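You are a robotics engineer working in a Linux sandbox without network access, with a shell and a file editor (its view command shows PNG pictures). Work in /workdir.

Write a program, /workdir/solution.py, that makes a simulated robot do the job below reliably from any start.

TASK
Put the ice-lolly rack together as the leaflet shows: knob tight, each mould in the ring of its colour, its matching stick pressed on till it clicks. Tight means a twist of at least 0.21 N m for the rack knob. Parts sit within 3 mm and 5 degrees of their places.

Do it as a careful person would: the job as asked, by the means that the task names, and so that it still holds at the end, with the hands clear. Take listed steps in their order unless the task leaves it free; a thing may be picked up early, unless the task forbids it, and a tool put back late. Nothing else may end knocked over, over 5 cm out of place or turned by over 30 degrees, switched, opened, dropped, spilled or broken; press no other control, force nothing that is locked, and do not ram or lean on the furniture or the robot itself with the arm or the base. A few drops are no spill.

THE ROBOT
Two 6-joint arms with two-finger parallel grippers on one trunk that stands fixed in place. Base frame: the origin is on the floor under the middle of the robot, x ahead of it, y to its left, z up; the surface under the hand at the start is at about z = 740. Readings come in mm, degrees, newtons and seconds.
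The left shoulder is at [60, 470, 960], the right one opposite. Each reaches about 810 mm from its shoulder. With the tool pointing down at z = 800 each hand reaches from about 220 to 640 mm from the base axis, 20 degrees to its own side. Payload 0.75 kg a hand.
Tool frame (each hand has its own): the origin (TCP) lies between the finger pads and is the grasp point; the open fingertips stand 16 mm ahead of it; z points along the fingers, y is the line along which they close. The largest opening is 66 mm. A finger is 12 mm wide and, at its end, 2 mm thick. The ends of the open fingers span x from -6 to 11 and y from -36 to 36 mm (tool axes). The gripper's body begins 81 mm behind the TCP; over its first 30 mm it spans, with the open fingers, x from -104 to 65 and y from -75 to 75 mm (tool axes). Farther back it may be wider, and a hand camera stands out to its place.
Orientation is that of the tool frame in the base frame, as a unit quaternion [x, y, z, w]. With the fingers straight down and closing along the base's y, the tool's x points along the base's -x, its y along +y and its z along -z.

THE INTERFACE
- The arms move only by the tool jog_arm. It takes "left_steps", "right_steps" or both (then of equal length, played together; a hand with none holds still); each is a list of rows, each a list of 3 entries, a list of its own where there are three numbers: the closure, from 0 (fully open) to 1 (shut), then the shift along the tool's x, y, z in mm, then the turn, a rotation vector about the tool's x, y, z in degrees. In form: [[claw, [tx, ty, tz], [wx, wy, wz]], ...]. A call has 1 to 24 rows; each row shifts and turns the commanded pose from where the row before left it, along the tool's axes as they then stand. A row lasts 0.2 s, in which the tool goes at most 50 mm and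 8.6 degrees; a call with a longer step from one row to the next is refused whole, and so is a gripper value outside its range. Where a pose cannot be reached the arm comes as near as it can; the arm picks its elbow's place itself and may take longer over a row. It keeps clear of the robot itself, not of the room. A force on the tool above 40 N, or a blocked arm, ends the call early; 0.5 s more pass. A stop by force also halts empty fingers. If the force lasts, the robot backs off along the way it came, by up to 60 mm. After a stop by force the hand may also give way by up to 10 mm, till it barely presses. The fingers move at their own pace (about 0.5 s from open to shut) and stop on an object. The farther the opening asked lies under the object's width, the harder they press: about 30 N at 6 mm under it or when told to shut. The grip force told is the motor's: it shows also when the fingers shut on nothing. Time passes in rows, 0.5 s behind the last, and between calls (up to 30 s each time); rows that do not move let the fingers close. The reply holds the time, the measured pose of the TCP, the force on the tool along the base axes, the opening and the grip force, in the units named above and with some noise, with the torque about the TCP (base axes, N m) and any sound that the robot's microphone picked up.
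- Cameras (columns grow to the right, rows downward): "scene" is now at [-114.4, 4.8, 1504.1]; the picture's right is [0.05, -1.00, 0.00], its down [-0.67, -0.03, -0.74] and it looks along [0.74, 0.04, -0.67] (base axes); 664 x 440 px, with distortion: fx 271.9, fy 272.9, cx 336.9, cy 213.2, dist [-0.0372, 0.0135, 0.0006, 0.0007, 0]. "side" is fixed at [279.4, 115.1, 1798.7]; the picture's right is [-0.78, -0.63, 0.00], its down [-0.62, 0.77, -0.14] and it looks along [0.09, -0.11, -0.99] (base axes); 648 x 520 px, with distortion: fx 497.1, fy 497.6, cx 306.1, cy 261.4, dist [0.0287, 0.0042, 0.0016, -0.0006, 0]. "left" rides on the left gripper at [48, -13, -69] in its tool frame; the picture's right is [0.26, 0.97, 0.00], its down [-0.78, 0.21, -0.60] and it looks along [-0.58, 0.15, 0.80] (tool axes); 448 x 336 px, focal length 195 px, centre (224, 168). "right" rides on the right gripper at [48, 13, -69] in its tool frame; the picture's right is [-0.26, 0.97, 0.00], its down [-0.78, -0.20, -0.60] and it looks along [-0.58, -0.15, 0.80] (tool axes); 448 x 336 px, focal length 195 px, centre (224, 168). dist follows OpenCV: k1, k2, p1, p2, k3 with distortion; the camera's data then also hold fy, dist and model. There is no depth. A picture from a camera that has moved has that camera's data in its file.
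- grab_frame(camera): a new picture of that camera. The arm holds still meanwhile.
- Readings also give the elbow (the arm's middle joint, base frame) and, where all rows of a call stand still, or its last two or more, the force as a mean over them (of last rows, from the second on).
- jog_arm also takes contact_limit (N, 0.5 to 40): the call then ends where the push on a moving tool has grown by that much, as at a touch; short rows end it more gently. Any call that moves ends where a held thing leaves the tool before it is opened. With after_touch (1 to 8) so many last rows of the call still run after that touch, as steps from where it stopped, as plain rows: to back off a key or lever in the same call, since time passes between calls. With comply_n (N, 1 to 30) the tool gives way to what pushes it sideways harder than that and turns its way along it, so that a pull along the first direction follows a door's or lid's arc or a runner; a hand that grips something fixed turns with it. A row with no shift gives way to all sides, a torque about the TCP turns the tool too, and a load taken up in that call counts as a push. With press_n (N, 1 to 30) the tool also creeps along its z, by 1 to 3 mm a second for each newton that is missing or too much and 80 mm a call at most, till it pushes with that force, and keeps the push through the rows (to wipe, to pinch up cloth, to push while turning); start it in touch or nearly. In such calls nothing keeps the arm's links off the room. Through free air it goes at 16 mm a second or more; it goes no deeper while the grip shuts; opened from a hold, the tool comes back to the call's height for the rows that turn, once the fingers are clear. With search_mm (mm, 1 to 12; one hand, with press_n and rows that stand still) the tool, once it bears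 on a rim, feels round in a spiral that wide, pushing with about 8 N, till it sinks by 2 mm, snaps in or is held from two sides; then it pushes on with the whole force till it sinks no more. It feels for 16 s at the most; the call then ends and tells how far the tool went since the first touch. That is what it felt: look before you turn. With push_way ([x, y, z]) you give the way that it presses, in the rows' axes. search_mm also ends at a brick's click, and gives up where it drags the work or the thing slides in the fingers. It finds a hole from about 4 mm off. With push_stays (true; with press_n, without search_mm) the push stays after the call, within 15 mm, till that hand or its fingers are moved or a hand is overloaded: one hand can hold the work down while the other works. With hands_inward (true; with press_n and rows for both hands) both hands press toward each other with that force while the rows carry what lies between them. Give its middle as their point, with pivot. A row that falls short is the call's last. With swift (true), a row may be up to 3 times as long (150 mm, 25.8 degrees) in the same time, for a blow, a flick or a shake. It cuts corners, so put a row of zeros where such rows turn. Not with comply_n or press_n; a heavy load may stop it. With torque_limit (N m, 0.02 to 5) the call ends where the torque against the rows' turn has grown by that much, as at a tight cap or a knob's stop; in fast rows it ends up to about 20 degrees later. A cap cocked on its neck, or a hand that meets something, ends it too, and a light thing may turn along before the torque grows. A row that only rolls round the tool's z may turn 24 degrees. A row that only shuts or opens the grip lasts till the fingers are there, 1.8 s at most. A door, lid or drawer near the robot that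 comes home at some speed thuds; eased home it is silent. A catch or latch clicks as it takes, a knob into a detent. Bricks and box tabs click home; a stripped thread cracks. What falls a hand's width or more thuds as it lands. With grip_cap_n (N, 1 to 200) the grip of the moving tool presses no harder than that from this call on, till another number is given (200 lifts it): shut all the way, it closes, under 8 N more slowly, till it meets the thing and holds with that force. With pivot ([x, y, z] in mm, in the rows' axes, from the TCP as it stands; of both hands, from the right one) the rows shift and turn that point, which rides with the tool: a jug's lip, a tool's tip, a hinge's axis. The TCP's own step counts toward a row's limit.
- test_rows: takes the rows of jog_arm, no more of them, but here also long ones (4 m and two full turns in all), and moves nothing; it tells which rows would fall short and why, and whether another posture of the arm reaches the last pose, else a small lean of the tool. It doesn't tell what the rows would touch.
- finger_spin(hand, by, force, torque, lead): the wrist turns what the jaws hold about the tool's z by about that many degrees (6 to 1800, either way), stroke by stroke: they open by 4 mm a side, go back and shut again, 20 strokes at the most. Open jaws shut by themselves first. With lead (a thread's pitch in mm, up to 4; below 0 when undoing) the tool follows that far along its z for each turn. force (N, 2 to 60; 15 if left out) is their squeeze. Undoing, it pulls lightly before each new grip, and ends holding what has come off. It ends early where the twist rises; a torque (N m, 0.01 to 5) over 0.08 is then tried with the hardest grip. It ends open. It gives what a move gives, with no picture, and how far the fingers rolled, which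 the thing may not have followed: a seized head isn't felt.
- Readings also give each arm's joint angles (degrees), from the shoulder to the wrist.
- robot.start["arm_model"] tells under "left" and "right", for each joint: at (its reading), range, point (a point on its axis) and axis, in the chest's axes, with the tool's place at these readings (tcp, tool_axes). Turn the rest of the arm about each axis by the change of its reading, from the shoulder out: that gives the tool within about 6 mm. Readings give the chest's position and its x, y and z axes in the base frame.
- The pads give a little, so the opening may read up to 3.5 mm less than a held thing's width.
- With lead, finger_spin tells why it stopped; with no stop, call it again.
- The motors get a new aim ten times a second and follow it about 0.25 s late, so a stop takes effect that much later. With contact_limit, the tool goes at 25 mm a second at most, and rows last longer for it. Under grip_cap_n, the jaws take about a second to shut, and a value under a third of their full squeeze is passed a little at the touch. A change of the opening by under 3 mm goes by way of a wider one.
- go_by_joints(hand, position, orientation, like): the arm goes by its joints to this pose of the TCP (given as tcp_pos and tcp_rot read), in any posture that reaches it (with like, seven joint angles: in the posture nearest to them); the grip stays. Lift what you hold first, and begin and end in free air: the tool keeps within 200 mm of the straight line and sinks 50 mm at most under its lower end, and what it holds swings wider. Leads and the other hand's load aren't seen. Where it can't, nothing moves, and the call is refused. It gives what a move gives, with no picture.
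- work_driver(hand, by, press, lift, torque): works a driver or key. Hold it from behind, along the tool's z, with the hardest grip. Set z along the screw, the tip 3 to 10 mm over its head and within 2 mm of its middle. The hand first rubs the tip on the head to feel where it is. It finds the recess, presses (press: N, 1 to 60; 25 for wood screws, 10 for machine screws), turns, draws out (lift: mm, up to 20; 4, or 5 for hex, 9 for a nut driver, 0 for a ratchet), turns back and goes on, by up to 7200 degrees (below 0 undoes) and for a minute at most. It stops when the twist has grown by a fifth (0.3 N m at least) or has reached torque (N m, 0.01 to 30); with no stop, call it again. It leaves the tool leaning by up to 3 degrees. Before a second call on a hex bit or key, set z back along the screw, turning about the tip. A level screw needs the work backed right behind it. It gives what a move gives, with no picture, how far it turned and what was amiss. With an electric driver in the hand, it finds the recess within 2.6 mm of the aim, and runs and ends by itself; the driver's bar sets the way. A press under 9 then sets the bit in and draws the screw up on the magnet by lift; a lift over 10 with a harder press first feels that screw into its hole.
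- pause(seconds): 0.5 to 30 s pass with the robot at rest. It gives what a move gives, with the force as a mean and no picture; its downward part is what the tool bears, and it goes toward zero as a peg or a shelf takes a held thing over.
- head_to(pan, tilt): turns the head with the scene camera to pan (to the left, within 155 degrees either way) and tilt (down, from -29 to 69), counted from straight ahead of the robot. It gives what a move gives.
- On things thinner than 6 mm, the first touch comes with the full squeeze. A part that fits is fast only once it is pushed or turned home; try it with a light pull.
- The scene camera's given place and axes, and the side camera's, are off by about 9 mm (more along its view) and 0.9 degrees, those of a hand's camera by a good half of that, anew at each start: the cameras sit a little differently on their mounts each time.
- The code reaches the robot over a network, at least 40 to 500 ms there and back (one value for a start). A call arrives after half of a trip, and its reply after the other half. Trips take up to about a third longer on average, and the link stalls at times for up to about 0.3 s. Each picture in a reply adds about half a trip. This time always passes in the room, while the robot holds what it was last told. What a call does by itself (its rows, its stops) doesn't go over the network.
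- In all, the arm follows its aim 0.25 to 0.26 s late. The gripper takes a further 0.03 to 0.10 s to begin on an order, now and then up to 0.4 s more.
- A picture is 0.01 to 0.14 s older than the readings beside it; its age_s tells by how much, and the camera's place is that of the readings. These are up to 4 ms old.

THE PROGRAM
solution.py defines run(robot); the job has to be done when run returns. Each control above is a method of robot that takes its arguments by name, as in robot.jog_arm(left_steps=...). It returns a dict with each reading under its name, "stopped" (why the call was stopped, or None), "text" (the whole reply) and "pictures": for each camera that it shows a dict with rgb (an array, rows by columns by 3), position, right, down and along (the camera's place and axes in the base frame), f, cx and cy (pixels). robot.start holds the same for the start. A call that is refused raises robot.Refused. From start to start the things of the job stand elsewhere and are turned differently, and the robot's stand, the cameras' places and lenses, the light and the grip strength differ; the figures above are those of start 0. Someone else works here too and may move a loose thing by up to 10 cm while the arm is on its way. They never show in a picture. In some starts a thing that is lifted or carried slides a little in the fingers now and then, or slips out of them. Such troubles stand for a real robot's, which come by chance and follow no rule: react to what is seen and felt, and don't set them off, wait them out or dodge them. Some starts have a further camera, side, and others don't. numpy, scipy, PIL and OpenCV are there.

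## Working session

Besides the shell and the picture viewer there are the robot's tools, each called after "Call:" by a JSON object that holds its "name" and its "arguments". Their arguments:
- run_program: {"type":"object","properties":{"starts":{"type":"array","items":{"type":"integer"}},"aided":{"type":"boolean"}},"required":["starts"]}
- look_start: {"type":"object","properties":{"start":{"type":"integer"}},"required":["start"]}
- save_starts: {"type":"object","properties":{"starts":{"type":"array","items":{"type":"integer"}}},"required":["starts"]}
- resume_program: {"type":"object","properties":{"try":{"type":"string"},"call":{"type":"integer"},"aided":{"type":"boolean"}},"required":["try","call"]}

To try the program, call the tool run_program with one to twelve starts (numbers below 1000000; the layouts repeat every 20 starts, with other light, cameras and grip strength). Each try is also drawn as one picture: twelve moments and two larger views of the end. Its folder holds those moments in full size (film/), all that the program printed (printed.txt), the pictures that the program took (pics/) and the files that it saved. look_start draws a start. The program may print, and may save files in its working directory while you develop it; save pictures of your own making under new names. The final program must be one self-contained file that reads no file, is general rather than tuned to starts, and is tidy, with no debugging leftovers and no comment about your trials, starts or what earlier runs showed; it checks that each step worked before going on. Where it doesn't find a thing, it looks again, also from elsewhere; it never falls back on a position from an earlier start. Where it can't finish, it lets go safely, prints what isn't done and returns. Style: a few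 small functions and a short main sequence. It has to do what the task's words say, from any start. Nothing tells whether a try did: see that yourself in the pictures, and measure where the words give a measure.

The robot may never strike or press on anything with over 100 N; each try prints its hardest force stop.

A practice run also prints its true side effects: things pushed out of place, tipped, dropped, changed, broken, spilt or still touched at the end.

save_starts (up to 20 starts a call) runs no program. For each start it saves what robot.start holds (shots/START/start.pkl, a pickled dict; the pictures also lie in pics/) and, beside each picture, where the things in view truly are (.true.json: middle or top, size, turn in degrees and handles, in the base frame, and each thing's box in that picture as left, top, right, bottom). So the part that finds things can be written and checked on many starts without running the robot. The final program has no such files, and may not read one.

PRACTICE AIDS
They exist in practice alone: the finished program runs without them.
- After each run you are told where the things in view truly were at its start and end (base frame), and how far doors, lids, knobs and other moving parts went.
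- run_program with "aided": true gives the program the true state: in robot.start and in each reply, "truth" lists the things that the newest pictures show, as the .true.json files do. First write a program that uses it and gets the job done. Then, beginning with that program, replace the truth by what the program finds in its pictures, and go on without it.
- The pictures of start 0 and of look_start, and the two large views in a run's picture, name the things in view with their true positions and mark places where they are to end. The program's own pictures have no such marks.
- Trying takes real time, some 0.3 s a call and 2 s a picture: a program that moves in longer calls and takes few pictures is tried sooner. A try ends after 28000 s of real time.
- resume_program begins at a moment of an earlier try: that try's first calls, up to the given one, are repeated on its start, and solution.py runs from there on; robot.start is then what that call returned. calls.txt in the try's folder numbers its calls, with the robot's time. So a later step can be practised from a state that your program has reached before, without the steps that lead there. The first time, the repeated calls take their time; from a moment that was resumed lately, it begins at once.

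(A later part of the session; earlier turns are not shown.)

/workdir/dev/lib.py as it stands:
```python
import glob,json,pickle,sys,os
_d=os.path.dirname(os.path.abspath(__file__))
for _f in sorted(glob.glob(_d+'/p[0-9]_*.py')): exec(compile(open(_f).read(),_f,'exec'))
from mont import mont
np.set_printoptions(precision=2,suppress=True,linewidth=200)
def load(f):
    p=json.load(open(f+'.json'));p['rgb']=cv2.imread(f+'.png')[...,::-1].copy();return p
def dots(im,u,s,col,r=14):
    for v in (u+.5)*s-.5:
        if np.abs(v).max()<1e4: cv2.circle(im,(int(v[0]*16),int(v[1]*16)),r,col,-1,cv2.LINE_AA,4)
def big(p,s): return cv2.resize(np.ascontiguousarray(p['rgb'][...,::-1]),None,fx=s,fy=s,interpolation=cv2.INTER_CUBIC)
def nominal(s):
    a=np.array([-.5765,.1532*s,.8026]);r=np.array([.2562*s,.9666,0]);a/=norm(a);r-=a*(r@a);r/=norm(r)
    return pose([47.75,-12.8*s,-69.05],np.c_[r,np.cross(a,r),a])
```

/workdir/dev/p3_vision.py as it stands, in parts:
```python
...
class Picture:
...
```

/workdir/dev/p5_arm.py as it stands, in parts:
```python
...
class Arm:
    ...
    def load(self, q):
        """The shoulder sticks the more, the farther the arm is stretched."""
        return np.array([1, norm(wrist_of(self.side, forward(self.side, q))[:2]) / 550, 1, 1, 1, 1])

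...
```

View /workdir/start0/pics/000_scene.png

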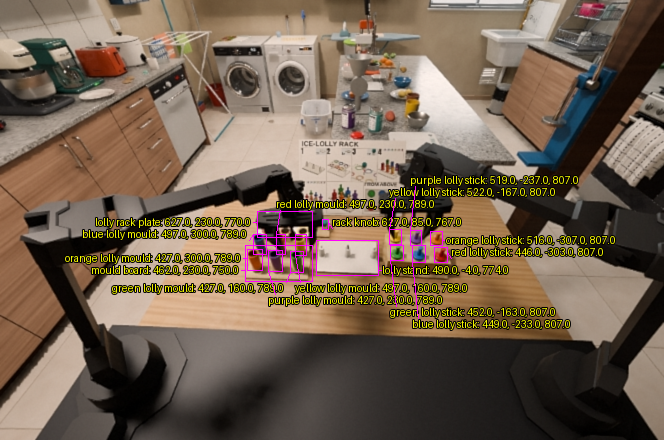

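View /workdir/start0/pics/000_side.png

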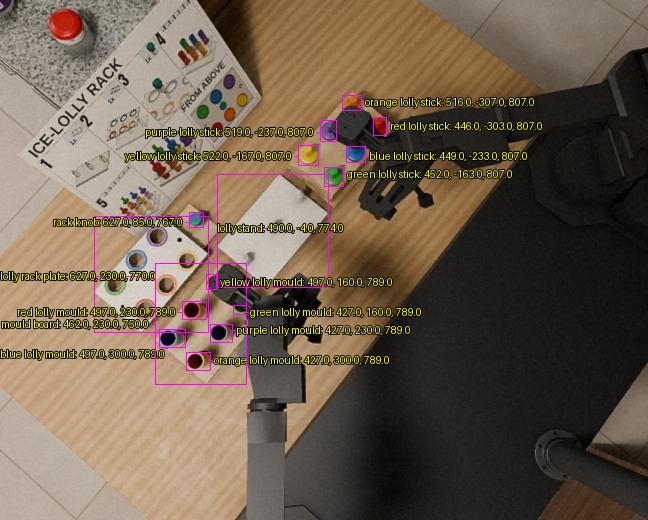

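```bash
cd /workdir; ls runs/005_start0 runs/005_start0/pics runs/006_start0; cat runs/005_start0/log.txt | cut -c1-260; ls shots shots/0 shots/0/pics; python3 -c "
import json;d=json.load(open('shots/0/pics/000_scene.true.json'));print(json.dumps(d)[:6000])"
```

```text
runs/005_start0:
calls.txt
film
film.png
log.txt
o005_0.jpg
o007_0.jpg
o010_0.jpg
o012_0.jpg
o017_0.jpg
o019_0.jpg
o022_0.jpg
o026_0.jpg
o029_0.jpg
o033_0.jpg
o035_0.jpg
o038_0.jpg
o046_0.jpg
o049_0.jpg
o052_0.jpg
o054_0.jpg
o054_1.jpg
o060_0.jpg
o062_0.jpg
o062_1.jpg
o064_0.jpg
o064_1.jpg
o066_0.jpg
o066_1.jpg
o068_0.jpg
o068_1.jpg
o070_0.jpg
o070_1.jpg
o072_0.jpg
o072_1.jpg
o074_0.jpg
o074_1.jpg
o076_0.jpg
o076_1.jpg
o080_0.jpg
o080_1.jpg
pics
printed.txt
rec.pkl
solution.py

runs/005_start0/pics:
000_left.json
000_left.png
000_right.json
000_right.png
000_scene.json
000_scene.png
000_side.json
000_side.png
006_left.json
006_left.png
008_left.json
008_left.png
011_right.json
011_right.png
013_right.json
013_right.png
016_scene.json
016_scene.png
017_scene.json
017_scene.png
020_left.json
020_left.png
022_left.json
022_left.png
026_left.json
026_left.png
030_left.json
030_left.png
034_left.json
034_left.png
039_left.json
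039_left.png
042_left.json
042_left.png
045_left.json
045_left.png
054_left.json
054_left.png
058_left.json
058_left.png
063_left.json
063_left.png
065_left.json
065_left.png
072_left.json
072_left.png
074_left.json
074_left.png
076_left.json
076_left.png
079_left.json
079_left.png
081_left.json
081_left.png
083_left.json
083_left.png
085_left.json
085_left.png
088_left.json
088_left.png
090_left.json
090_left.png
095_left.json
095_left.png
097_scene.json
097_scene.png

runs/006_start0:
calls.txt
ck_plate.pkl
film
film.png
log.txt
o003_0.jpg
o005_0.jpg
o009_0.jpg
o011_0.jpg
o016_0.jpg
o018_0.jpg
o020_0.jpg
o027_0.jpg
o029_0.jpg
o031_0.jpg
o037_0.jpg
o040_0.jpg
o043_0.jpg
o050_0.jpg
o052_0.jpg
o054_0.jpg
pics
printed.txt
rec.pkl
solution.py
[1] go_by_joints {'hand': 'left', 'position': [330.0, 420.0, 1000.0], 'orientation': [0.0, 1.0, 0.0, 6.123233995736766e-17]} None []
[1] jump [330.7 418.4 993.5] [-0.36, -1.42, 0.06, 0.08, -0.06, -0.15] 1.6
[2] go_by_joints {'hand': 'right', 'position': [330.0, -420.0, 1000.0], 'orientation': [0.0, 1.0, 0.0, 6.123233995736766e-17]} None []
[2] jump [ 330.9 -419.   993.6] [-0.21, -1.5, 0.16, 0.06, -0.18, -0.34] 3.3
[3] head_to {'pan': 0, 'tilt': 50} None []
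[4] l grip (66.1,) 66.1 0.1 [329.9 419.4 993. ]
[5] fit fingers* 0.94 d[-0.9 -6.5 10.3] at[ 0. -0.  0.][-0. -0.  0.];
[6] l grip (26,) 26.0 0.0 [329.9 419.5 993. ]
[7] fit fingers* 1.00 d[ 0.  -0.1  0.1] at[ 0. -0.  0.][-0. -0.  0.];
[7] lens [ 6.2  6.9 -7.8  0.1  0.2 -0.3]
[8] l grip (66,) 66.1 0.0 [329.8 419.6 993. ]
[9] r grip (66.1,) 66.1 0.0 [ 330.  -420.   992.1]
[10] fit fingers* 0.93 d[-3.5  8.2 -1.1] at[-0.  0. -0.][-0. -0. -0.];
[11] r grip (26,) 26.0 0.0 [ 329.8 -419.8  992.4]
[12] fit fingers* 0.93 d[-0.1  0.   0.1] at[-0.  0. -0.][-0. -0. -0.];
[12] lens [-8.4 -1.6 -0.   0.  -0.3  0. ]
[13] r grip (66,) 66.1 0.1 [ 329.9 -420.5  992.3]
[14] 0.5934799 [487.   0. 752.]
[15] 0.37778914 [622. 236. 773.]
[16] l move [417.  60. 942.] err [ -1.    2.6 -10.9] [ 1.5  0.3 -0.3] way ++--+- e [0.1, -0.29, -0.96, -0.06, 0.21, -0.12] F [-11.2, 14.1, -2.9] w 66.1 t 19.7
[17] fit stand 0.95 d[12.8  4.4 -4. ] at[489.8  -8.3 752. ][ 0. -0.  0.];
[18] l move [439.8   1.7 892. ] err [-0.7  1.1 -4.9] [0.5 0.1 0.2] way ++--++ e [0.05, -0.21, -1.15, -0.03, 0.34, -0.15] F [-12.8, 19.7, -1.0] w 66.1 t 22.2
[19] fit stand 0.83 d[ 0.1 -1.3  0.3] at[489.6  -9.1 752. ][ 0.  -0.  -0.3];
[20] l grip (50,) 50.1 0.2 [439.5   2.6 886.5]
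[21] l move [489.6  -9.1 842. ] err [ 2.8 -0.1 -0.1] [-0.1 -0.8 -0.2] way -+-+-- e [-0.13, -0.21, -1.06, 0.14, 0.01, 0.02] F [-9.7, 8.9, 3.0] w 50.1 t 25.8
[22] fit stand 0.77 d[-1.2 -1.9  0. ] at[490.5  -9.9 752. ][-0.  -0.  -0.8];
[23] l move [490.5  -9.9 777. ] err [-0.   0.7 -1.2] [ 0.1  0.2 -0. ] way ++-+-+ e [0.17, -0.33, -0.94, -0.2, -0.49, 0.19] F [-13.1, 15.0, 4.8] w 50.1 t 28.1
[24] l move [490.5  -9.9 777. ] err [-2.3  3.  -5.9] [0.4 0.2 0.1] way +-+--+ e [0.13, -2.1, -0.38, 0.01, 0.27, -0.01] F [15.7, -16.6, -2.9] w 50.1 t 29.0
[25] l move [490.5  -9.9 777. ] err [-0.3  0.2  0.2] [0.3 0.1 0.2] way +--++- e [0.07, -2.16, -0.76, 0.15, -0.13, -0.41] F [-6.2, 7.6, -3.2] w 50.1 t 29.8
[26] fit stand 0.79 d[ 0.7 -0.2  0.4] at[491.3 -11.3 752. ][-0.  -0.  -0.8];
[27] l grip (0,) 20.4 30.3 [490.6 -11.1 777.9]
[28] l move [309.3   0.3 777.9] err [ 2.8  0.9 -1.6] [ 0.3 -0.3 -0. ] way --+--+ e [0.07, -2.03, 0.64, 0.49, -0.15, -0.05] F [8.8, -17.0, 0.3] w 20.4 t 35.5
[29] fit stand 0.79 d[ 1.7 -1.8 -1.4] at[314.2  -0.1 752. ][-0.   0.  -2.2];
[30] l move [311.7   2.1 777.7] err [-0.2 -0.  -0. ] [0.  0.1 0. ] way --+--+ e [-0.16, -1.73, 0.42, -0.12, -0.08, 0.07] F [6.7, -16.2, 0.1] w 20.4 t 36.9
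[31] l grip (50,) 49.3 0.1 [311.3   3.8 776.9]
[32] l move [270.  30. 902.] err [ 0.3  0.7 -5.6] [ 0.3 -0.  -0.1] way +--+++ e [0.11, -2.25, -1.17, 0.24, 0.53, 0.1] F [0.9, 0.1, -7.4] w 49.3 t 40.8
[33] fit stand 0.95 d[-0.9  0.8  0.1] at[312.8   0.5 752. ][-0.  -0.  -2.3];
[33] truth {'name': 'lolly stand', 'centre': [312.0, 5.0, 774.0], 'size': [210.0, 140.0, 68.0], 'yaw': -92.0, 'tilt': 0, 'foot_top_z': [740.0, 808.0]}
[34] l move [552. 269. 913.] err [0.7 0.7 0.7] [-0.2 -0.3 -0.1] way -+--++ e [-0.04, -0.09, -1.29, -0.16, 0.74, 0.31] F [-16.5, 6.4, -1.6] w 49.3 t 45.7
[35] fit plate 0.80 d[  6.6 -14.    4.4] at[627.5 224.2 773. ][ 0. -0. -0.];
[36] l grip (54,) 54.3 0.1 [552.2 271.2 909.9]
[37] l move [585.5 257.2 818. ] err [-0.7 -0.7 -0.2] [ 0.2  0.1 -0.2] way -+-++- e [-0.22, -0.18, -1.18, 0.33, 0.5, -0.25] F [-19.8, 8.9, 0.7] w 54.3 t 49.0
[38] fit plate 0.82 d[ 0.6 -0.3  0.8] at[629.  223.2 773. ][ 0.   0.  -0.2];
[39] l move [587.1 256.4 803. ] err [-5.   2.2 -7.4] [0.2 1.  0.2] way -+++-+ e [-0.1, -0.31, -0.77, 0.12, 0.26, 0.15] F [-13.5, 6.2, 2.1] w 54.3 t 50.5
[40] l move [587.1 256.4 803. ] err [-0.3  0.8 -2.1] [ 0.2  0.3 -0.1] way +---+- e [0.14, -2.88, -0.95, -0.05, 0.27, -0.17] F [-2.1, 0.9, -7.5] w 54.3 t 51.5
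[41] l move [587.1 256.4 803. ] err [-1.8  0.8 -1.5] [-0.   0.4  0. ] way +-++-+ e [0.19, -2.75, -0.37, -0.01, 0.11, 0.26] F [22.2, -10.2, -4.3] w 54.3 t 52.4
[42] l move [587.1 256.4 803. ] err [-1.1  0.6 -1.2] [-0.   0.2  0. ] way +----+ e [0.21, -2.7, -1.37, -0.15, 0.26, 0.25] F [1.3, 0.2, -6.7] w 54.3 t 53.2
[43] l move [587.1 256.4 779. ] err [-1.8  1.3 -0.9] [0.4 0.6 0.1] way +++--+ e [0.2, -0.44, -0.09, 0.01, -0.52, 0.11] F [-1.7, 1.2, 3.0] w 54.3 t 54.7
[44] l move [587.1 256.4 779. ] err [-1.  -0.6 -1.6] [ 0.2  0.2 -0.2] way +-++-- e [0.06, -2.88, -0.13, 0.17, -0.27, -0.16] F [13.2, -6.0, -5.1] w 54.3 t 55.5
[45] l move [587.1 256.4 779. ] err [ 0.2 -0.8 -0.4] [-0.  -0.1 -0.2] way --++-- e [-0.19, -2.91, -0.08, 0.12, -0.13, -0.01] F [22.0, -10.4, -5.0] w 54.3 t 56.4
[46] fit plate 0.76 d[ 0.1  0.2 -0.2] at[629.3 223.1 773. ][ 0.   0.  -0.2];
[46] truth {'name': 'lolly rack plate', 'centre': [627.0, 230.0, 770.0], 'size': [210.0, 132.0, 5.0], 'yaw': -90.0, 'tilt': 0, 'foot_top_z': [768.0, 773.0]}
[47] l grip (0,) 30.8 30.1 [587.1 256.4 779. ]
[48] l move [587.1 256.4 799. ] err [ 0.6 -0.3 -0.7] [ 0.1  0.  -0.1] way ---++- e [-0.19, -3.14, -0.9, 0.16, 0.2, -0.03] F [-1.1, -0.6, -8.9] w 30.8 t 59.7
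[49] fit plate* 0.76 d[-0.4  0.2  0.2] at[-41.4 -32.7   8.8][  -0.8 -175.7    0.2];
[50] l move [577.7 255.8 880. ] err [ 0.5 -0.2 -0.3] [ 0.  -0.1  0.1] way +--+++ e [0.07, -2.91, -1.2, 0.19, 0.44, 0.01] F [0.9, 0.0, -8.9] w 30.8 t 62.5
[51] l move [293.7  33.2 880.5] err [ 1.2 -1.3  0.6] [ 0.  -0.   0.1] way ++--++ e [0.13, -0.67, -0.61, -0.01, 0.09, 0.06] F [-6.6, 15.8, -1.8] w 30.8 t 67.8
[52] fit plate* 0.87 d[-0.  0.  0.] at[-41.4 -32.7   8.7][  -0.9 -175.7    0.2]; stand 0.43 d[-1.3  0.9 -0.6] at[314.   -0.6 751.9][-0.  -0.  -2.3];
[53] l move [273.7  34.2 830.5] err [ 1.1 -0.7  2.2] [-0.1 -0.3  0.1] way +++--+ e [0.13, -0.45, 0.12, 0.19, -0.33, -0.12] F [1.4, -3.0, 4.7] w 30.8 t 70.1
[54] fit plate* 0.87 d[-0.  0. -0.] at[-41.4 -32.7   8.8][  -0.9 -175.6    0.2]; stand 0.32 d[-0.2 -0.9  2.9] at[313.7  -0.2 752. ][-0.   0.  -2.3];
[54] fit plate* 0.87 d[-0.  0. -0.] at[-41.4 -32.7   8.8][  -0.9 -175.6    0.2];
[55] l move [273.7  34.1 822.5] err [-0.5 -0.5  0.1] [-0.1 -0.1  0.2] way ++++-+ e [0.0, -0.47, 0.02, 0.3, -0.18, -0.44] F [0.8, -2.6, 4.0] w 30.8 t 71.9
[56] l move [273.7  34.1 822.5] err [-1.   1.3 -2. ] [0.3 0.2 0.2] way -++++- e [-0.18, -0.59, -0.18, 0.18, 0.17, -0.24] F [-3.9, 5.2, 1.1] w 30.8 t 72.8
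[57] l move [273.7  34.1 822.5] err [ 0.3 -0.4 -0.5] [0.1 0.1 0.3] way ----+- e [-0.16, -2.76, -0.45, 0.08, -0.13, -0.41] F [-2.0, 3.4, -7.9] w 30.8 t 73.6
[58] l move [273.7  34.1 822.5] err [ 0.5 -0.5 -0.6] [ 0.  -0.   0.3] way --+--- e [-0.15, -2.89, 0.13, 0.13, -0.3, -0.64] F [6.5, -15.2, -6.0] w 30.8 t 74.5
[59] l move [273.7  34.1 822.5] err [ 0.3 -0.3 -0.6] [-0.1  0.1 -0.4] way --+--- e [-0.09, -2.93, 0.11, -0.01, -0.16, -0.03] F [5.1, -13.6, -6.4] w 30.8 t 75.3
[60] fit plate* 0.86 d[-0. -0. -0.] at[-41.3 -32.7   8.7][  -0.8 -175.6    0.1]; stand 0.39 d[ 0.5  1.1 -1.8] at[314.2  -1.  751.9][-0.  -0.  -2.3];
[61] l move [273.9  33.8 819.4] err [ 0.2 -0.   0.2] [-0.2 -0.1 -0.5] way -++--+ e [-0.1, -0.38, -0.2, 0.07, 0.22, 0.15] F [0.7, -3.3, 3.8] w 30.8 t 76.8
[62] fit plate* 0.86 d[ 0. -0. -0.] at[-41.3 -32.7   8.8][  -0.8 -175.6    0.1]; stand 0.31 d[ 0.2 -0.1  0. ] at[314.2  -0.9 751.9][-0.  -0.  -2.3];
[62] fit plate* 0.86 d[-0. -0. -0.] at[-41.3 -32.7   8.8][  -0.8 -175.6    0.1];
[62] REL 19 [-0.4 -0.8 19. ] [-0.2, -0.14, -0.64]
[63] l move [273.9  33.8 816.4] err [-0.6  1.1 -1.9] [ 0.2  0.3 -0.4] way -+---+ e [-0.03, -0.58, -0.67, -0.19, 0.07, 0.58] F [-4.1, 8.7, 2.3] w 30.8 t 78.2
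[64] fit plate* 0.86 d[ 0.  -0.  -0.1] at[-41.3 -32.7   8.8][  -0.8 -175.5    0.1]; stand 0.28 d[ 0.  0. -0.] at[314.2  -1.  751.9][-0.  -0.  -2.3];
[64] fit plate* 0.86 d[-0.  -0.  -0.1] at[-41.3 -32.7   8.8][  -0.8 -175.5    0.1];
[64] REL 16 [-0.7  0.7 13.7] [0.1, 0.24, -0.22]
[65] l move [273.9  33.8 813.4] err [0.1 0.1 0.2] [-0.   0.2 -0. ] way -+---+ e [-0.03, -0.44, -0.48, -0.12, -0.02, 0.2] F [-3.0, 4.1, 3.2] w 30.8 t 79.5
[66] fit plate* 0.87 d[-0. -0. -0.] at[-41.3 -32.7   8.8][  -0.8 -175.5    0.1]; stand 0.25 d[ 0.1 -0.1 -0. ] at[314.2  -0.9 751.9][-0.  -0.  -2.3];
[66] fit plate* 0.87 d[-0. -0. -0.] at[-41.3 -32.7   8.8][  -0.8 -175.5    0.1];
[66] REL 13 [ 0.1 -0.2 12.2] [-0.04, 0.15, -0.06]
[67] l move [273.9  33.8 810.4] err [0.1 0.4 0.5] [-0.1  0.   0. ] way +++--+ e [0.1, -0.29, -0.26, -0.01, 0.18, 0.09] F [1.8, -4.0, 3.1] w 30.8 t 80.8
[68] fit plate* 0.87 d[ 0. -0.  0.] at[-41.3 -32.7   8.8][  -0.8 -175.5    0.1]; stand 0.29 d[ 0.1 -0.2  0. ] at[314.2  -0.9 751.9][-0.  -0.  -2.3];
[68] fit plate* 0.87 d[0. 0. 0.] at[-41.3 -32.7   8.8][  -0.8 -175.5    0.1];
[68] REL 10 [-0.2  0.3  9.9] [-0.01, -0.02, -0.01]
[69] l move [273.9  33.8 806.4] err [0.2 0.5 0.4] [-0.1 -0.   0. ] way +++--+ e [0.1, -0.28, -0.3, 0.03, 0.22, 0.02] F [1.7, -2.8, 4.6] w 30.8 t 82.3
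[70] fit plate* 0.87 d[ 0. -0. -0.] at[-41.3 -32.7   8.8][  -0.8 -175.5    0.1]; stand 0.27 d[ 0.1 -0.   0. ] at[314.2  -1.  751.9][-0.  -0.  -2.3];
[70] fit plate* 0.87 d[ 0. -0. -0.] at[-41.3 -32.7   8.8][  -0.8 -175.5    0.1];
[70] REL 6 [0.  0.3 6.2] [-0.02, -0.0, -0.0]
[71] l move [273.9  33.8 802.4] err [0.1 0.1 0.1] [-0.1  0.   0.1] way +++--+ e [0.06, -0.38, -0.2, 0.03, 0.19, -0.05] F [0.4, -2.4, 4.0] w 30.8 t 83.8
[72] fit plate* 0.84 d[-0. -0. -0.] at[-41.3 -32.8   8.8][  -0.8 -175.5    0.1]; stand 0.26 d[0.1 0.1 0.1] at[314.2  -1.  751.9][ 0.  -0.  -2.3];
[72] fit plate* 0.84 d[-0. -0. -0.] at[-41.3 -32.7   8.8][  -0.8 -175.5    0.1];
[72] REL 2 [-0.1  0.2  2. ] [0.03, -0.02, -0.04]
[73] l move [273.9  33.8 798.4] err [0.2 0.5 1.7] [ 0.1 -0.1 -0. ] way +++--+ e [0.02, -0.19, -0.18, 0.22, -0.09, -0.07] F [1.1, -1.6, 6.6] w 30.8 t 85.3
[74] fit plate* 0.84 d[-0.  0.  0.] at[-41.3 -32.7   8.8][  -0.8 -175.5    0.1]; stand 0.23 d[ 0. -0.  0.] at[314.2  -1.  751.9][-0.  -0.  -2.3];
[74] fit plate* 0.84 d[-0.  0.  0.] at[-41.3 -32.7   8.8][  -0.8 -175.5    0.1];
[74] REL -2 [-0.1  0.1 -0.1] [0.04, -0.21, -0.03]
[75] l move [273.9  33.8 794.4] err [0.1 0.3 5.1] [-0.1 -0.3 -0. ] way -+++-- e [-0.17, 0.24, -0.25, 0.46, -0.29, -0.35] F [-0.9, 0.7, 10.9] w 30.8 t 86.8
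[76] fit plate* 0.86 d[-0.   0.1  0.6] at[-41.3 -32.7   8.4][  -0.8 -176.3    0.3]; stand 0.26 d[ 0.2 -0.2  0.2] at[314.2  -0.9 751.9][-0.  -0.  -2.3];
[76] fit plate* 0.86 d[-0.   0.1  0.6] at[-41.3 -32.7   8.4][  -0.9 -176.3    0.3];
[76] REL -6 [ 0.1  0.  -0.5] [0.07, -0.99, -0.06]
[77] l move [274.1  33.8 799.4] err [-0.2  0.3 -0.1] [ 0. -0. -0.] way -+++-- e [-0.13, -0.38, -0.24, 0.26, 0.19, -0.22] F [-0.8, 1.5, 5.9] w 30.8 t 88.4
[78] l grip (50,) 49.8 0.1 [273.6  34.3 798.9]
[79] l move [273.6  34.3 878.9] err [-0.7 -0.   1.3] [-0.7  0.1  0.1] way ---++- e [-0.03, -2.41, -1.13, -0.17, 0.61, -0.06] F [-0.8, 0.6, -7.6] w 49.8 t 92.0
[80] fit plate 0.85 d[-0.4 -0.4 -0.2] at[314.2  -1.3 795.7][ 0.1 -0.3 -2.4]; stand 0.30 d[-0.1  0.4 -0.9] at[314.6  -0.6 751.9][-0.  -0.  -2.2];
[80] fit plate 0.85 d[-0.4 -0.4 -0.2] at[314.1  -1.1 794.7][ 0.2 -0.2 -2.4];
[81] l move [ 330.  420. 1000.] err [-0.3 -0.3 -0.6] [-0.  -0.4 -0. ] way ---++- e [-0.17, -1.19, -1.34, 0.01, 0.86, -0.2] F [0.5, -0.9, -6.7] w 49.8 t 97.0
shots:
0
1
10
11
12
13
14
15
16
17
18
19
2
3
4
5
6
7
8
9

shots/0:
pics
start.pkl

shots/0/pics:
000_left.json
000_left.png
000_left.true.json
000_right.json
000_right.png
000_right.true.json
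000_scene.json
000_scene.png
000_scene.true.json
000_side.json
000_side.png
000_side.true.json
{"time_s": 0.0, "things": [{"name": "lolly stand", "centre": [490.0, -4.0, 774.0], "size": [210.0, 140.0, 68.0], "yaw": -91.0, "tilt": 0, "foot_top_z": [740.0, 808.0], "box": [316, 240, 378, 275]}, {"name": "lolly rack plate", "centre": [627.0, 230.0, 770.0], "size": [210.0, 132.0, 5.0], "yaw": -90.0, "tilt": 0, "foot_top_z": [768.0, 773.0], "box": [257, 211, 312, 237]}, {"name": "red lolly mould", "centre": [497.0, 230.0, 789.0], "size": [34.0, 34.0, 82.0], "yaw": 180.0, "tilt": 0, "foot_top_z": [748.0, 830.0], "box": [276, 234, 285, 254]}, {"name": "orange lolly mould", "centre": [427.0, 300.0, 789.0], "size": [34.0, 34.0, 82.0], "yaw": 180.0, "tilt": 0, "foot_top_z": [748.0, 830.0], "box": [247, 249, 262, 270]}, {"name": "yellow lolly mould", "centre": [497.0, 160.0, 789.0], "size": [34.0, 34.0, 82.0], "yaw": 180.0, "tilt": 0, "foot_top_z": [748.0, 830.0], "box": [295, 234, 306, 255]}, {"name": "green lolly mould", "centre": [427.0, 160.0, 789.0], "size": [34.0, 34.0, 82.0], "yaw": 180.0, "tilt": 0, "foot_top_z": [748.0, 830.0], "box": [290, 251, 303, 272]}, {"name": "blue lolly mould", "centre": [497.0, 300.0, 789.0], "size": [34.0, 34.0, 82.0], "yaw": 180.0, "tilt": 0, "foot_top_z": [748.0, 830.0], "box": [253, 234, 266, 254]}, {"name": "purple lolly mould", "centre": [427.0, 230.0, 789.0], "size": [34.0, 34.0, 82.0], "yaw": 180.0, "tilt": 0, "foot_top_z": [748.0, 830.0], "box": [268, 250, 282, 271]}, {"name": "rack knob", "centre": [627.0, 85.0, 767.0], "size": [28.0, 28.0, 38.0], "yaw": 180.0, "tilt": 0, "foot_top_z": [748.0, 786.0], "box": [322, 219, 328, 229]}, {"name": "red lolly stick", "centre": [446.0, -303.0, 807.0], "size": [40.0, 40.0, 89.0], "yaw": 177.0, "tilt":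 0, "foot_top_z": [763.0, 852.0], "box": [434, 247, 447, 262]}, {"name": "orange lolly stick", "centre": [516.0, -307.0, 807.0], "size": [40.0, 40.0, 89.0], "yaw": 177.0, "tilt": 0, "foot_top_z": [763.0, 852.0], "box": [430, 231, 442, 245]}, {"name": "yellow lolly stick", "centre": [522.0, -167.0, 807.0], "size": [40.0, 40.0, 89.0], "yaw": 177.0, "tilt": 0, "foot_top_z": [763.0, 852.0], "box": [389, 229, 401, 244]}, {"name": "green lolly stick", "centre": [452.0, -163.0, 807.0], "size": [40.0, 40.0, 89.0], "yaw": 177.0, "tilt": 0, "foot_top_z": [763.0, 852.0], "box": [390, 245, 403, 260]}, {"name": "blue lolly stick", "centre": [449.0, -233.0, 807.0], "size": [40.0, 40.0, 89.0], "yaw": 177.0, "tilt": 0, "foot_top_z": [763.0, 852.0], "box": [412, 245, 425, 262]}, {"name": "purple lolly stick", "centre": [519.0, -237.0, 807.0], "size": [40.0, 40.0, 89.0], "yaw": 177.0, "tilt": 0, "foot_top_z": [763.0, 852.0], "box": [410, 230, 421, 245]}, {"name": "mould board", "centre": [462.0, 230.0, 750.0], "size": [210.0, 145.0, 20.0], "yaw": -90.0, "tilt": 0, "foot_top_z": [740.0, 760.0], "box": [245, 245, 312, 281]}]}
```

```bash
cd /workdir; tail -20 runs/006_start0/log.txt | cut -c1-250; ls runs/006_start0/pics | tail -8; python3 dev/mont.py v/a.png 2 1 runs/006_start0/o052_0.jpg runs/006_start0/o054_0.jpg; cat dev/mont.py; cat dev/meas.py | head -80
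```

```text
[51] l move [586. 142. 896.] err [ 0.3  1.8 -0.1] [ 0.  -0.1  0.1] way -+-++- e [-0.1, -0.23, -1.13, 0.09, 0.36, -0.09] F [-20.3, 11.1, -2.2] w 51.8 t 77.4
[52] fit knob 0.40 d[ -3.7 -18.9  -1.5] at[629.8  80.7 786. ];
[53] l move [624.8  88.7 821. ] err [ 0.5  0.3 -2.1] [ 0.2  0.3 -0.1] way ++-++- e [0.15, -1.17, 0.43, 0.1, -0.7, -0.18] F [-24.4, 15.4, 2.3] w 51.8 t 80.0
[54] fit knob 0.46 d[ 3.3 -2.7 -4.9] at[634.6  76.9 786. ];
[54] Traceback (most recent call last):
  File "solution.py", line 701, in run
    try: _run(r)
         ~~~~^^^
  File "solution.py", line 615, in run
    j.fetch_stand();j.fit_plate();checkpoint(j,'plate');j.fetch_knob();tr('knob');checkpoint(j,'knob')
                                                        ~~~~~~~~~~~~^^
  File "solution.py", line 594, in fetch_knob
    arm.ease_to(aimed(knob.pose()[:3, 3] + (0, 0, 14), -58, lean), 0)
    ~~~~~~~~~~~^^^^^^^^^^^^^^^^^^^^^^^^^^^^^^^^^^^^^^^^^^^^^^^^^^^^^^
  File "solution.py", line 421, in ease_to
    end = inverse(self.side, goal)
  File "solution.py", line 82, in inverse
    raise Trouble('a pose is out of reach')
<run_path>.Trouble: a pose is out of reach

051_left.json
051_left.png
060_left.json
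060_left.png
063_left.json
063_left.png
065_left.json
065_left.png
import cv2,numpy as np,glob,sys,os
def mont(fs,out,cols=4,scale=1,crop=None):
    ims=[]
    for f in fs:
        i=cv2.imread(f) if isinstance(f,str) else f
        if crop: i=i[crop[1]:crop[3],crop[0]:crop[2]]
        i=cv2.resize(i,None,fx=scale,fy=scale,interpolation=cv2.INTER_CUBIC)
        if isinstance(f,str): cv2.putText(i,os.path.basename(f)[:-4],(5,20),0,0.6,(0,255,255),2)
        ims.append(i)
    H=max(i.shape[0] for i in ims);W=max(i.shape[1] for i in ims)
    ims=[cv2.copyMakeBorder(i,0,H-i.shape[0],0,W-i.shape[1],0) for i in ims]
    while len(ims)%cols: ims.append(ims[0]*0)
    cv2.imwrite(out,np.vstack([np.hstack(ims[i:i+cols]) for i in range(0,len(ims),cols)]))
if __name__=='__main__':
    mont(sys.argv[4:],sys.argv[1],int(sys.argv[2]),float(sys.argv[3]))
import cv2,numpy as np,json
from kin import *
from scipy.optimize import least_squares
from scipy.ndimage import gaussian_filter1d
np.set_printoptions(precision=2,suppress=True,linewidth=200)
def load(f):
    p=json.load(open(f+'.json'));p['rgb']=cv2.imread(f+'.png')[...,::-1].copy();return p
def proj(p,C,P):
    Q=(P-C[:3,3])@C[:3,:3];x=Q[...,:2]/Q[...,2:]
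    if 'dist' in p:
        k1,k2,p1,p2,_=p['dist'];r=(x**2).sum(-1,keepdims=True);a,b=x[...,:1],x[...,1:]
        x=x*(1+k1*r+k2*r*r)+np.concatenate([2*p1*a*b+p2*(r+2*a*a),p1*(r+2*b*b)+2*p2*a*b],-1)
    return x*[p['f'],p.get('fy',p['f'])]+[p['cx']-.5,p['cy']-.5]
def dT(v): return T(Rot.from_rotvec(v[3:]).as_matrix(),v[:3])
def pnp(p,P,uv,C0):
    r=least_squares(lambda v:(proj(p,C0@dT(v),np.array(P,float))-uv).ravel(),np.zeros(6),x_scale=[1,1,1,.01,.01,.01]);print('pnp res',np.abs(r.fun).max());return C0@dT(r.x)
def rect(p,C,z,x0,x1,y0,y1,s=5):
    X,Y=np.meshgrid(np.arange(x1,x0,-1/s),np.arange(y1,y0,-1/s),indexing='ij')
    u=proj(p,C,np.dstack([X,Y,X*0+z])).astype(np.float32)
    im=cv2.remap(p['rgb'],u[...,0],u[...,1],cv2.INTER_CUBIC)[...,::-1].copy()
    return im
def circ(c,r,n=48,a0=0,a1=360):
    a=np.radians(np.linspace(a0,a1,n,endpoint=False));d=np.c_[np.cos(a),np.sin(a),0*a]
    return np.array(c)+r*d, np.c_[-d[:,1],d[:,0],0*a]
def line(a,b,n=30):
    a,b=np.array(a,float),np.array(b,float);t=(np.arange(n)[:,None]+.5)/n
    return a+t*(b-a),np.tile((b-a)/np.linalg.norm(b-a),(n,1))
def cat(L): return [np.concatenate(x) for x in zip(*L)]
def find(p,C,P,Tn,reach,pol=None,dark=60,gmin=6):
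    img=cv2.GaussianBlur(p['rgb'].astype(np.float32),(0,0),0.5)
    u=proj(p,C,P);t=proj(p,C,P+0.1*Tn)-u;t/=np.linalg.norm(t,axis=1,keepdims=True);n=np.c_[-t[:,1],t[:,0]]
    s=np.arange(-reach-3,reach+3.01,.25)
    pr=0
    for k in (-1,0,1):
        q=(u[:,None]+s[None,:,None]*n[:,None]+k*t[:,None]).astype(np.float32)
        pr=pr+cv2.remap(img,q[...,0],q[...,1],cv2.INTER_LINEAR)/3
    d=gaussian_filter1d(pr,2,axis=1,order=1)*4
    g=np.linalg.norm(d,axis=2)
    if pol is not None: g=g*((d.sum(2)*np.reshape(pol,(-1,1)))>=0)
    v=pr.max(2);ok=(np.roll(v,8,1)>dark)&(np.roll(v,-8,1)>dark)
    pk=(g>=np.roll(g,1,1))&(g>np.roll(g,-1,1))&(np.abs(s)<=reach)&ok
    sc=g*pk*np.exp(-.5*(s/reach)**2)
    i=sc.argmax(1);r=np.arange(len(u));i=np.clip(i,1,len(s)-2)
    a,b,c=g[r,i-1],g[r,i],g[r,i+1];off=s[i]+.25*.5*(a-c)/np.minimum(a-2*b+c,-1e-6)
    H,W=img.shape[:2]
    good=(sc[r,i]>gmin)&(u[:,0]>4)&(u[:,0]<W-5)&(u[:,1]>4)&(u[:,1]<H-5)&(((P-C[:3,3])@C[:3,2])>10)
    return u+off[:,None]*n,n,good
def fitpose(p,C,P,Tn,pol=None,reaches=(8,5,3,2,1.5),**k):
    for R in reaches:
        e,n,g=find(p,C,P,Tn,R,pol,**k)
        r=least_squares(lambda v:np.r_[((proj(p,C@dT(v),P[g])-e[g])*n[g]).sum(1),v*[.02,.02,.02,2,2,2]],np.zeros(6),x_scale=[1,1,1,.01,.01,.01],loss='cauchy',f_scale=R/5)
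        C=C@dT(r.x)
    return C,g.sum(),np.median(np.abs(r.fun))
def draw(p,C,P,s=3,col=(0,255,0),im=None):
    if im is None: im=cv2.resize(p['rgb'][...,::-1],None,fx=s,fy=s,interpolation=cv2.INTER_CUBIC)
    P=P[((P-C[:3,3])@C[:3,2])>10]
    for u in (proj(p,C,P)+.5)*s-.5:
        if np.abs(u).max()<1e4: cv2.circle(im,(int(u[0]*16),int(u[1]*16)),10,col,-1,cv2.LINE_AA,4)
    return im
RING={'red':(-42,66),'orange':(-42,0),'yellow':(-42,-66),'green':(42,66),'blue':(42,0),'purple':(42,-66)}
def plate(r0=23,r1=17.5):
    L=[];pol=[]
    for c in RING.values():
        L+=[circ((*c,0),r0,60)];pol+=[1]*60
    K=[(-66,-105,0),(66,-105,0),(66,105,0),(-66,105,0)]
    for i in range(4): L.append(line(K[i],K[(i+1)%4],40));pol+=[-1]*40
    return cat(L)+[np.array(pol)]
def mount(h):
    s=SIDE[h];a=np.array([-.5765,.1532*s,.8026]);r=np.array([.2562*s,.9666,0]);a/=np.linalg.norm(a);r-=a*(r@a);r/=np.linalg.norm(r)
    return T(np.c_[r,np.cross(a,r),a],[47.75,-12.8*s,-69.05])
inv=np.linalg.inv
```

View /workdir/v/a.png

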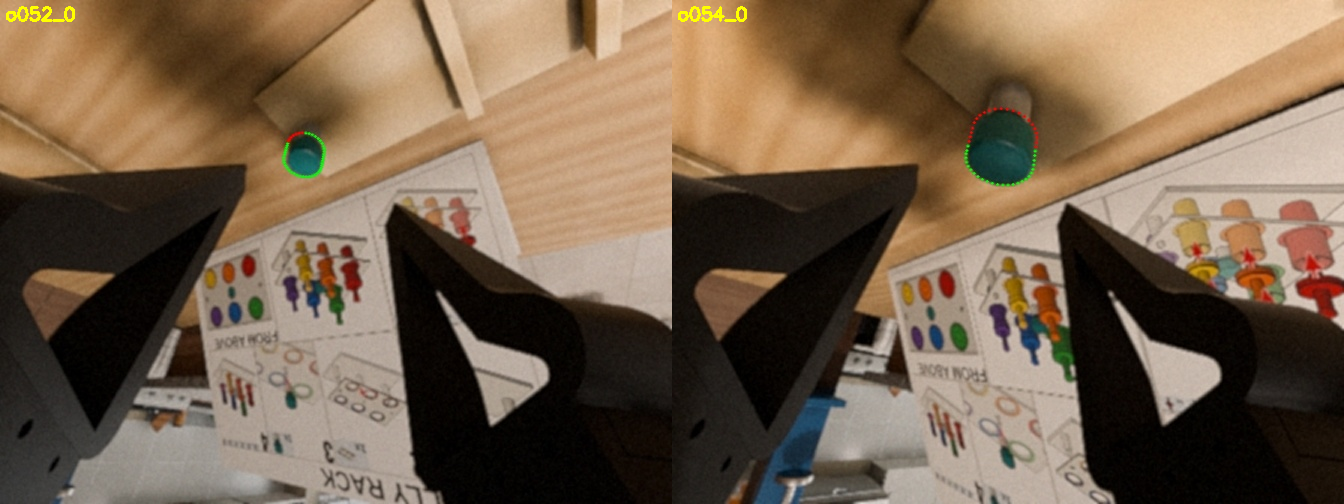

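```bash
cd /workdir/dev; cat > h1.py <<'E'
from lib import *
p=load('../runs/006_start0/pics/065_left')
im=p['rgb'][40:140,175:265]
a=cv2.resize(np.ascontiguousarray(im[...,::-1]),None,fx=7,fy=7,interpolation=cv2.INTER_CUBIC)
b=np.clip(a.astype(float)*2.5,0,255).astype(np.uint8)
cv2.imwrite('../v/a.png',np.hstack([a,b]))
P=Picture(p);hsv=cv2.cvtColor(P.rgb,cv2.COLOR_RGB2HSV)
for r in range(60,130,3): print(r,hsv[r,220])
E
python3 h1.py
```

```text
60 [33.44  0.46 76.64]
63 [32.75  0.46 88.62]
66 [34.22  0.43 89.99]
69 [31.98  0.45 87.21]
72 [38.86  0.38 58.09]
75 [131.65   0.42  39.5 ]
78 [140.86   0.42  49.  ]
81 [140.57   0.47  46.78]
84 [142.37   0.49  49.01]
87 [141.91   0.47  52.08]
90 [150.39   0.47  50.73]
93 [161.1    0.37  64.35]
96 [170.36   0.54  67.45]
99 [174.02   0.61  68.49]
102 [173.99   0.61  68.41]
105 [176.43   0.6   70.74]
108 [174.95   0.58  69.54]
111 [170.94   0.65  60.94]
114 [174.41   0.62  58.99]
117 [170.3    0.69  56.79]
120 [171.78   0.51  54.37]
123 [ 32.78   0.41 121.78]
126 [ 30.2    0.5  189.81]
129 [ 31.17   0.45 197.54]
```

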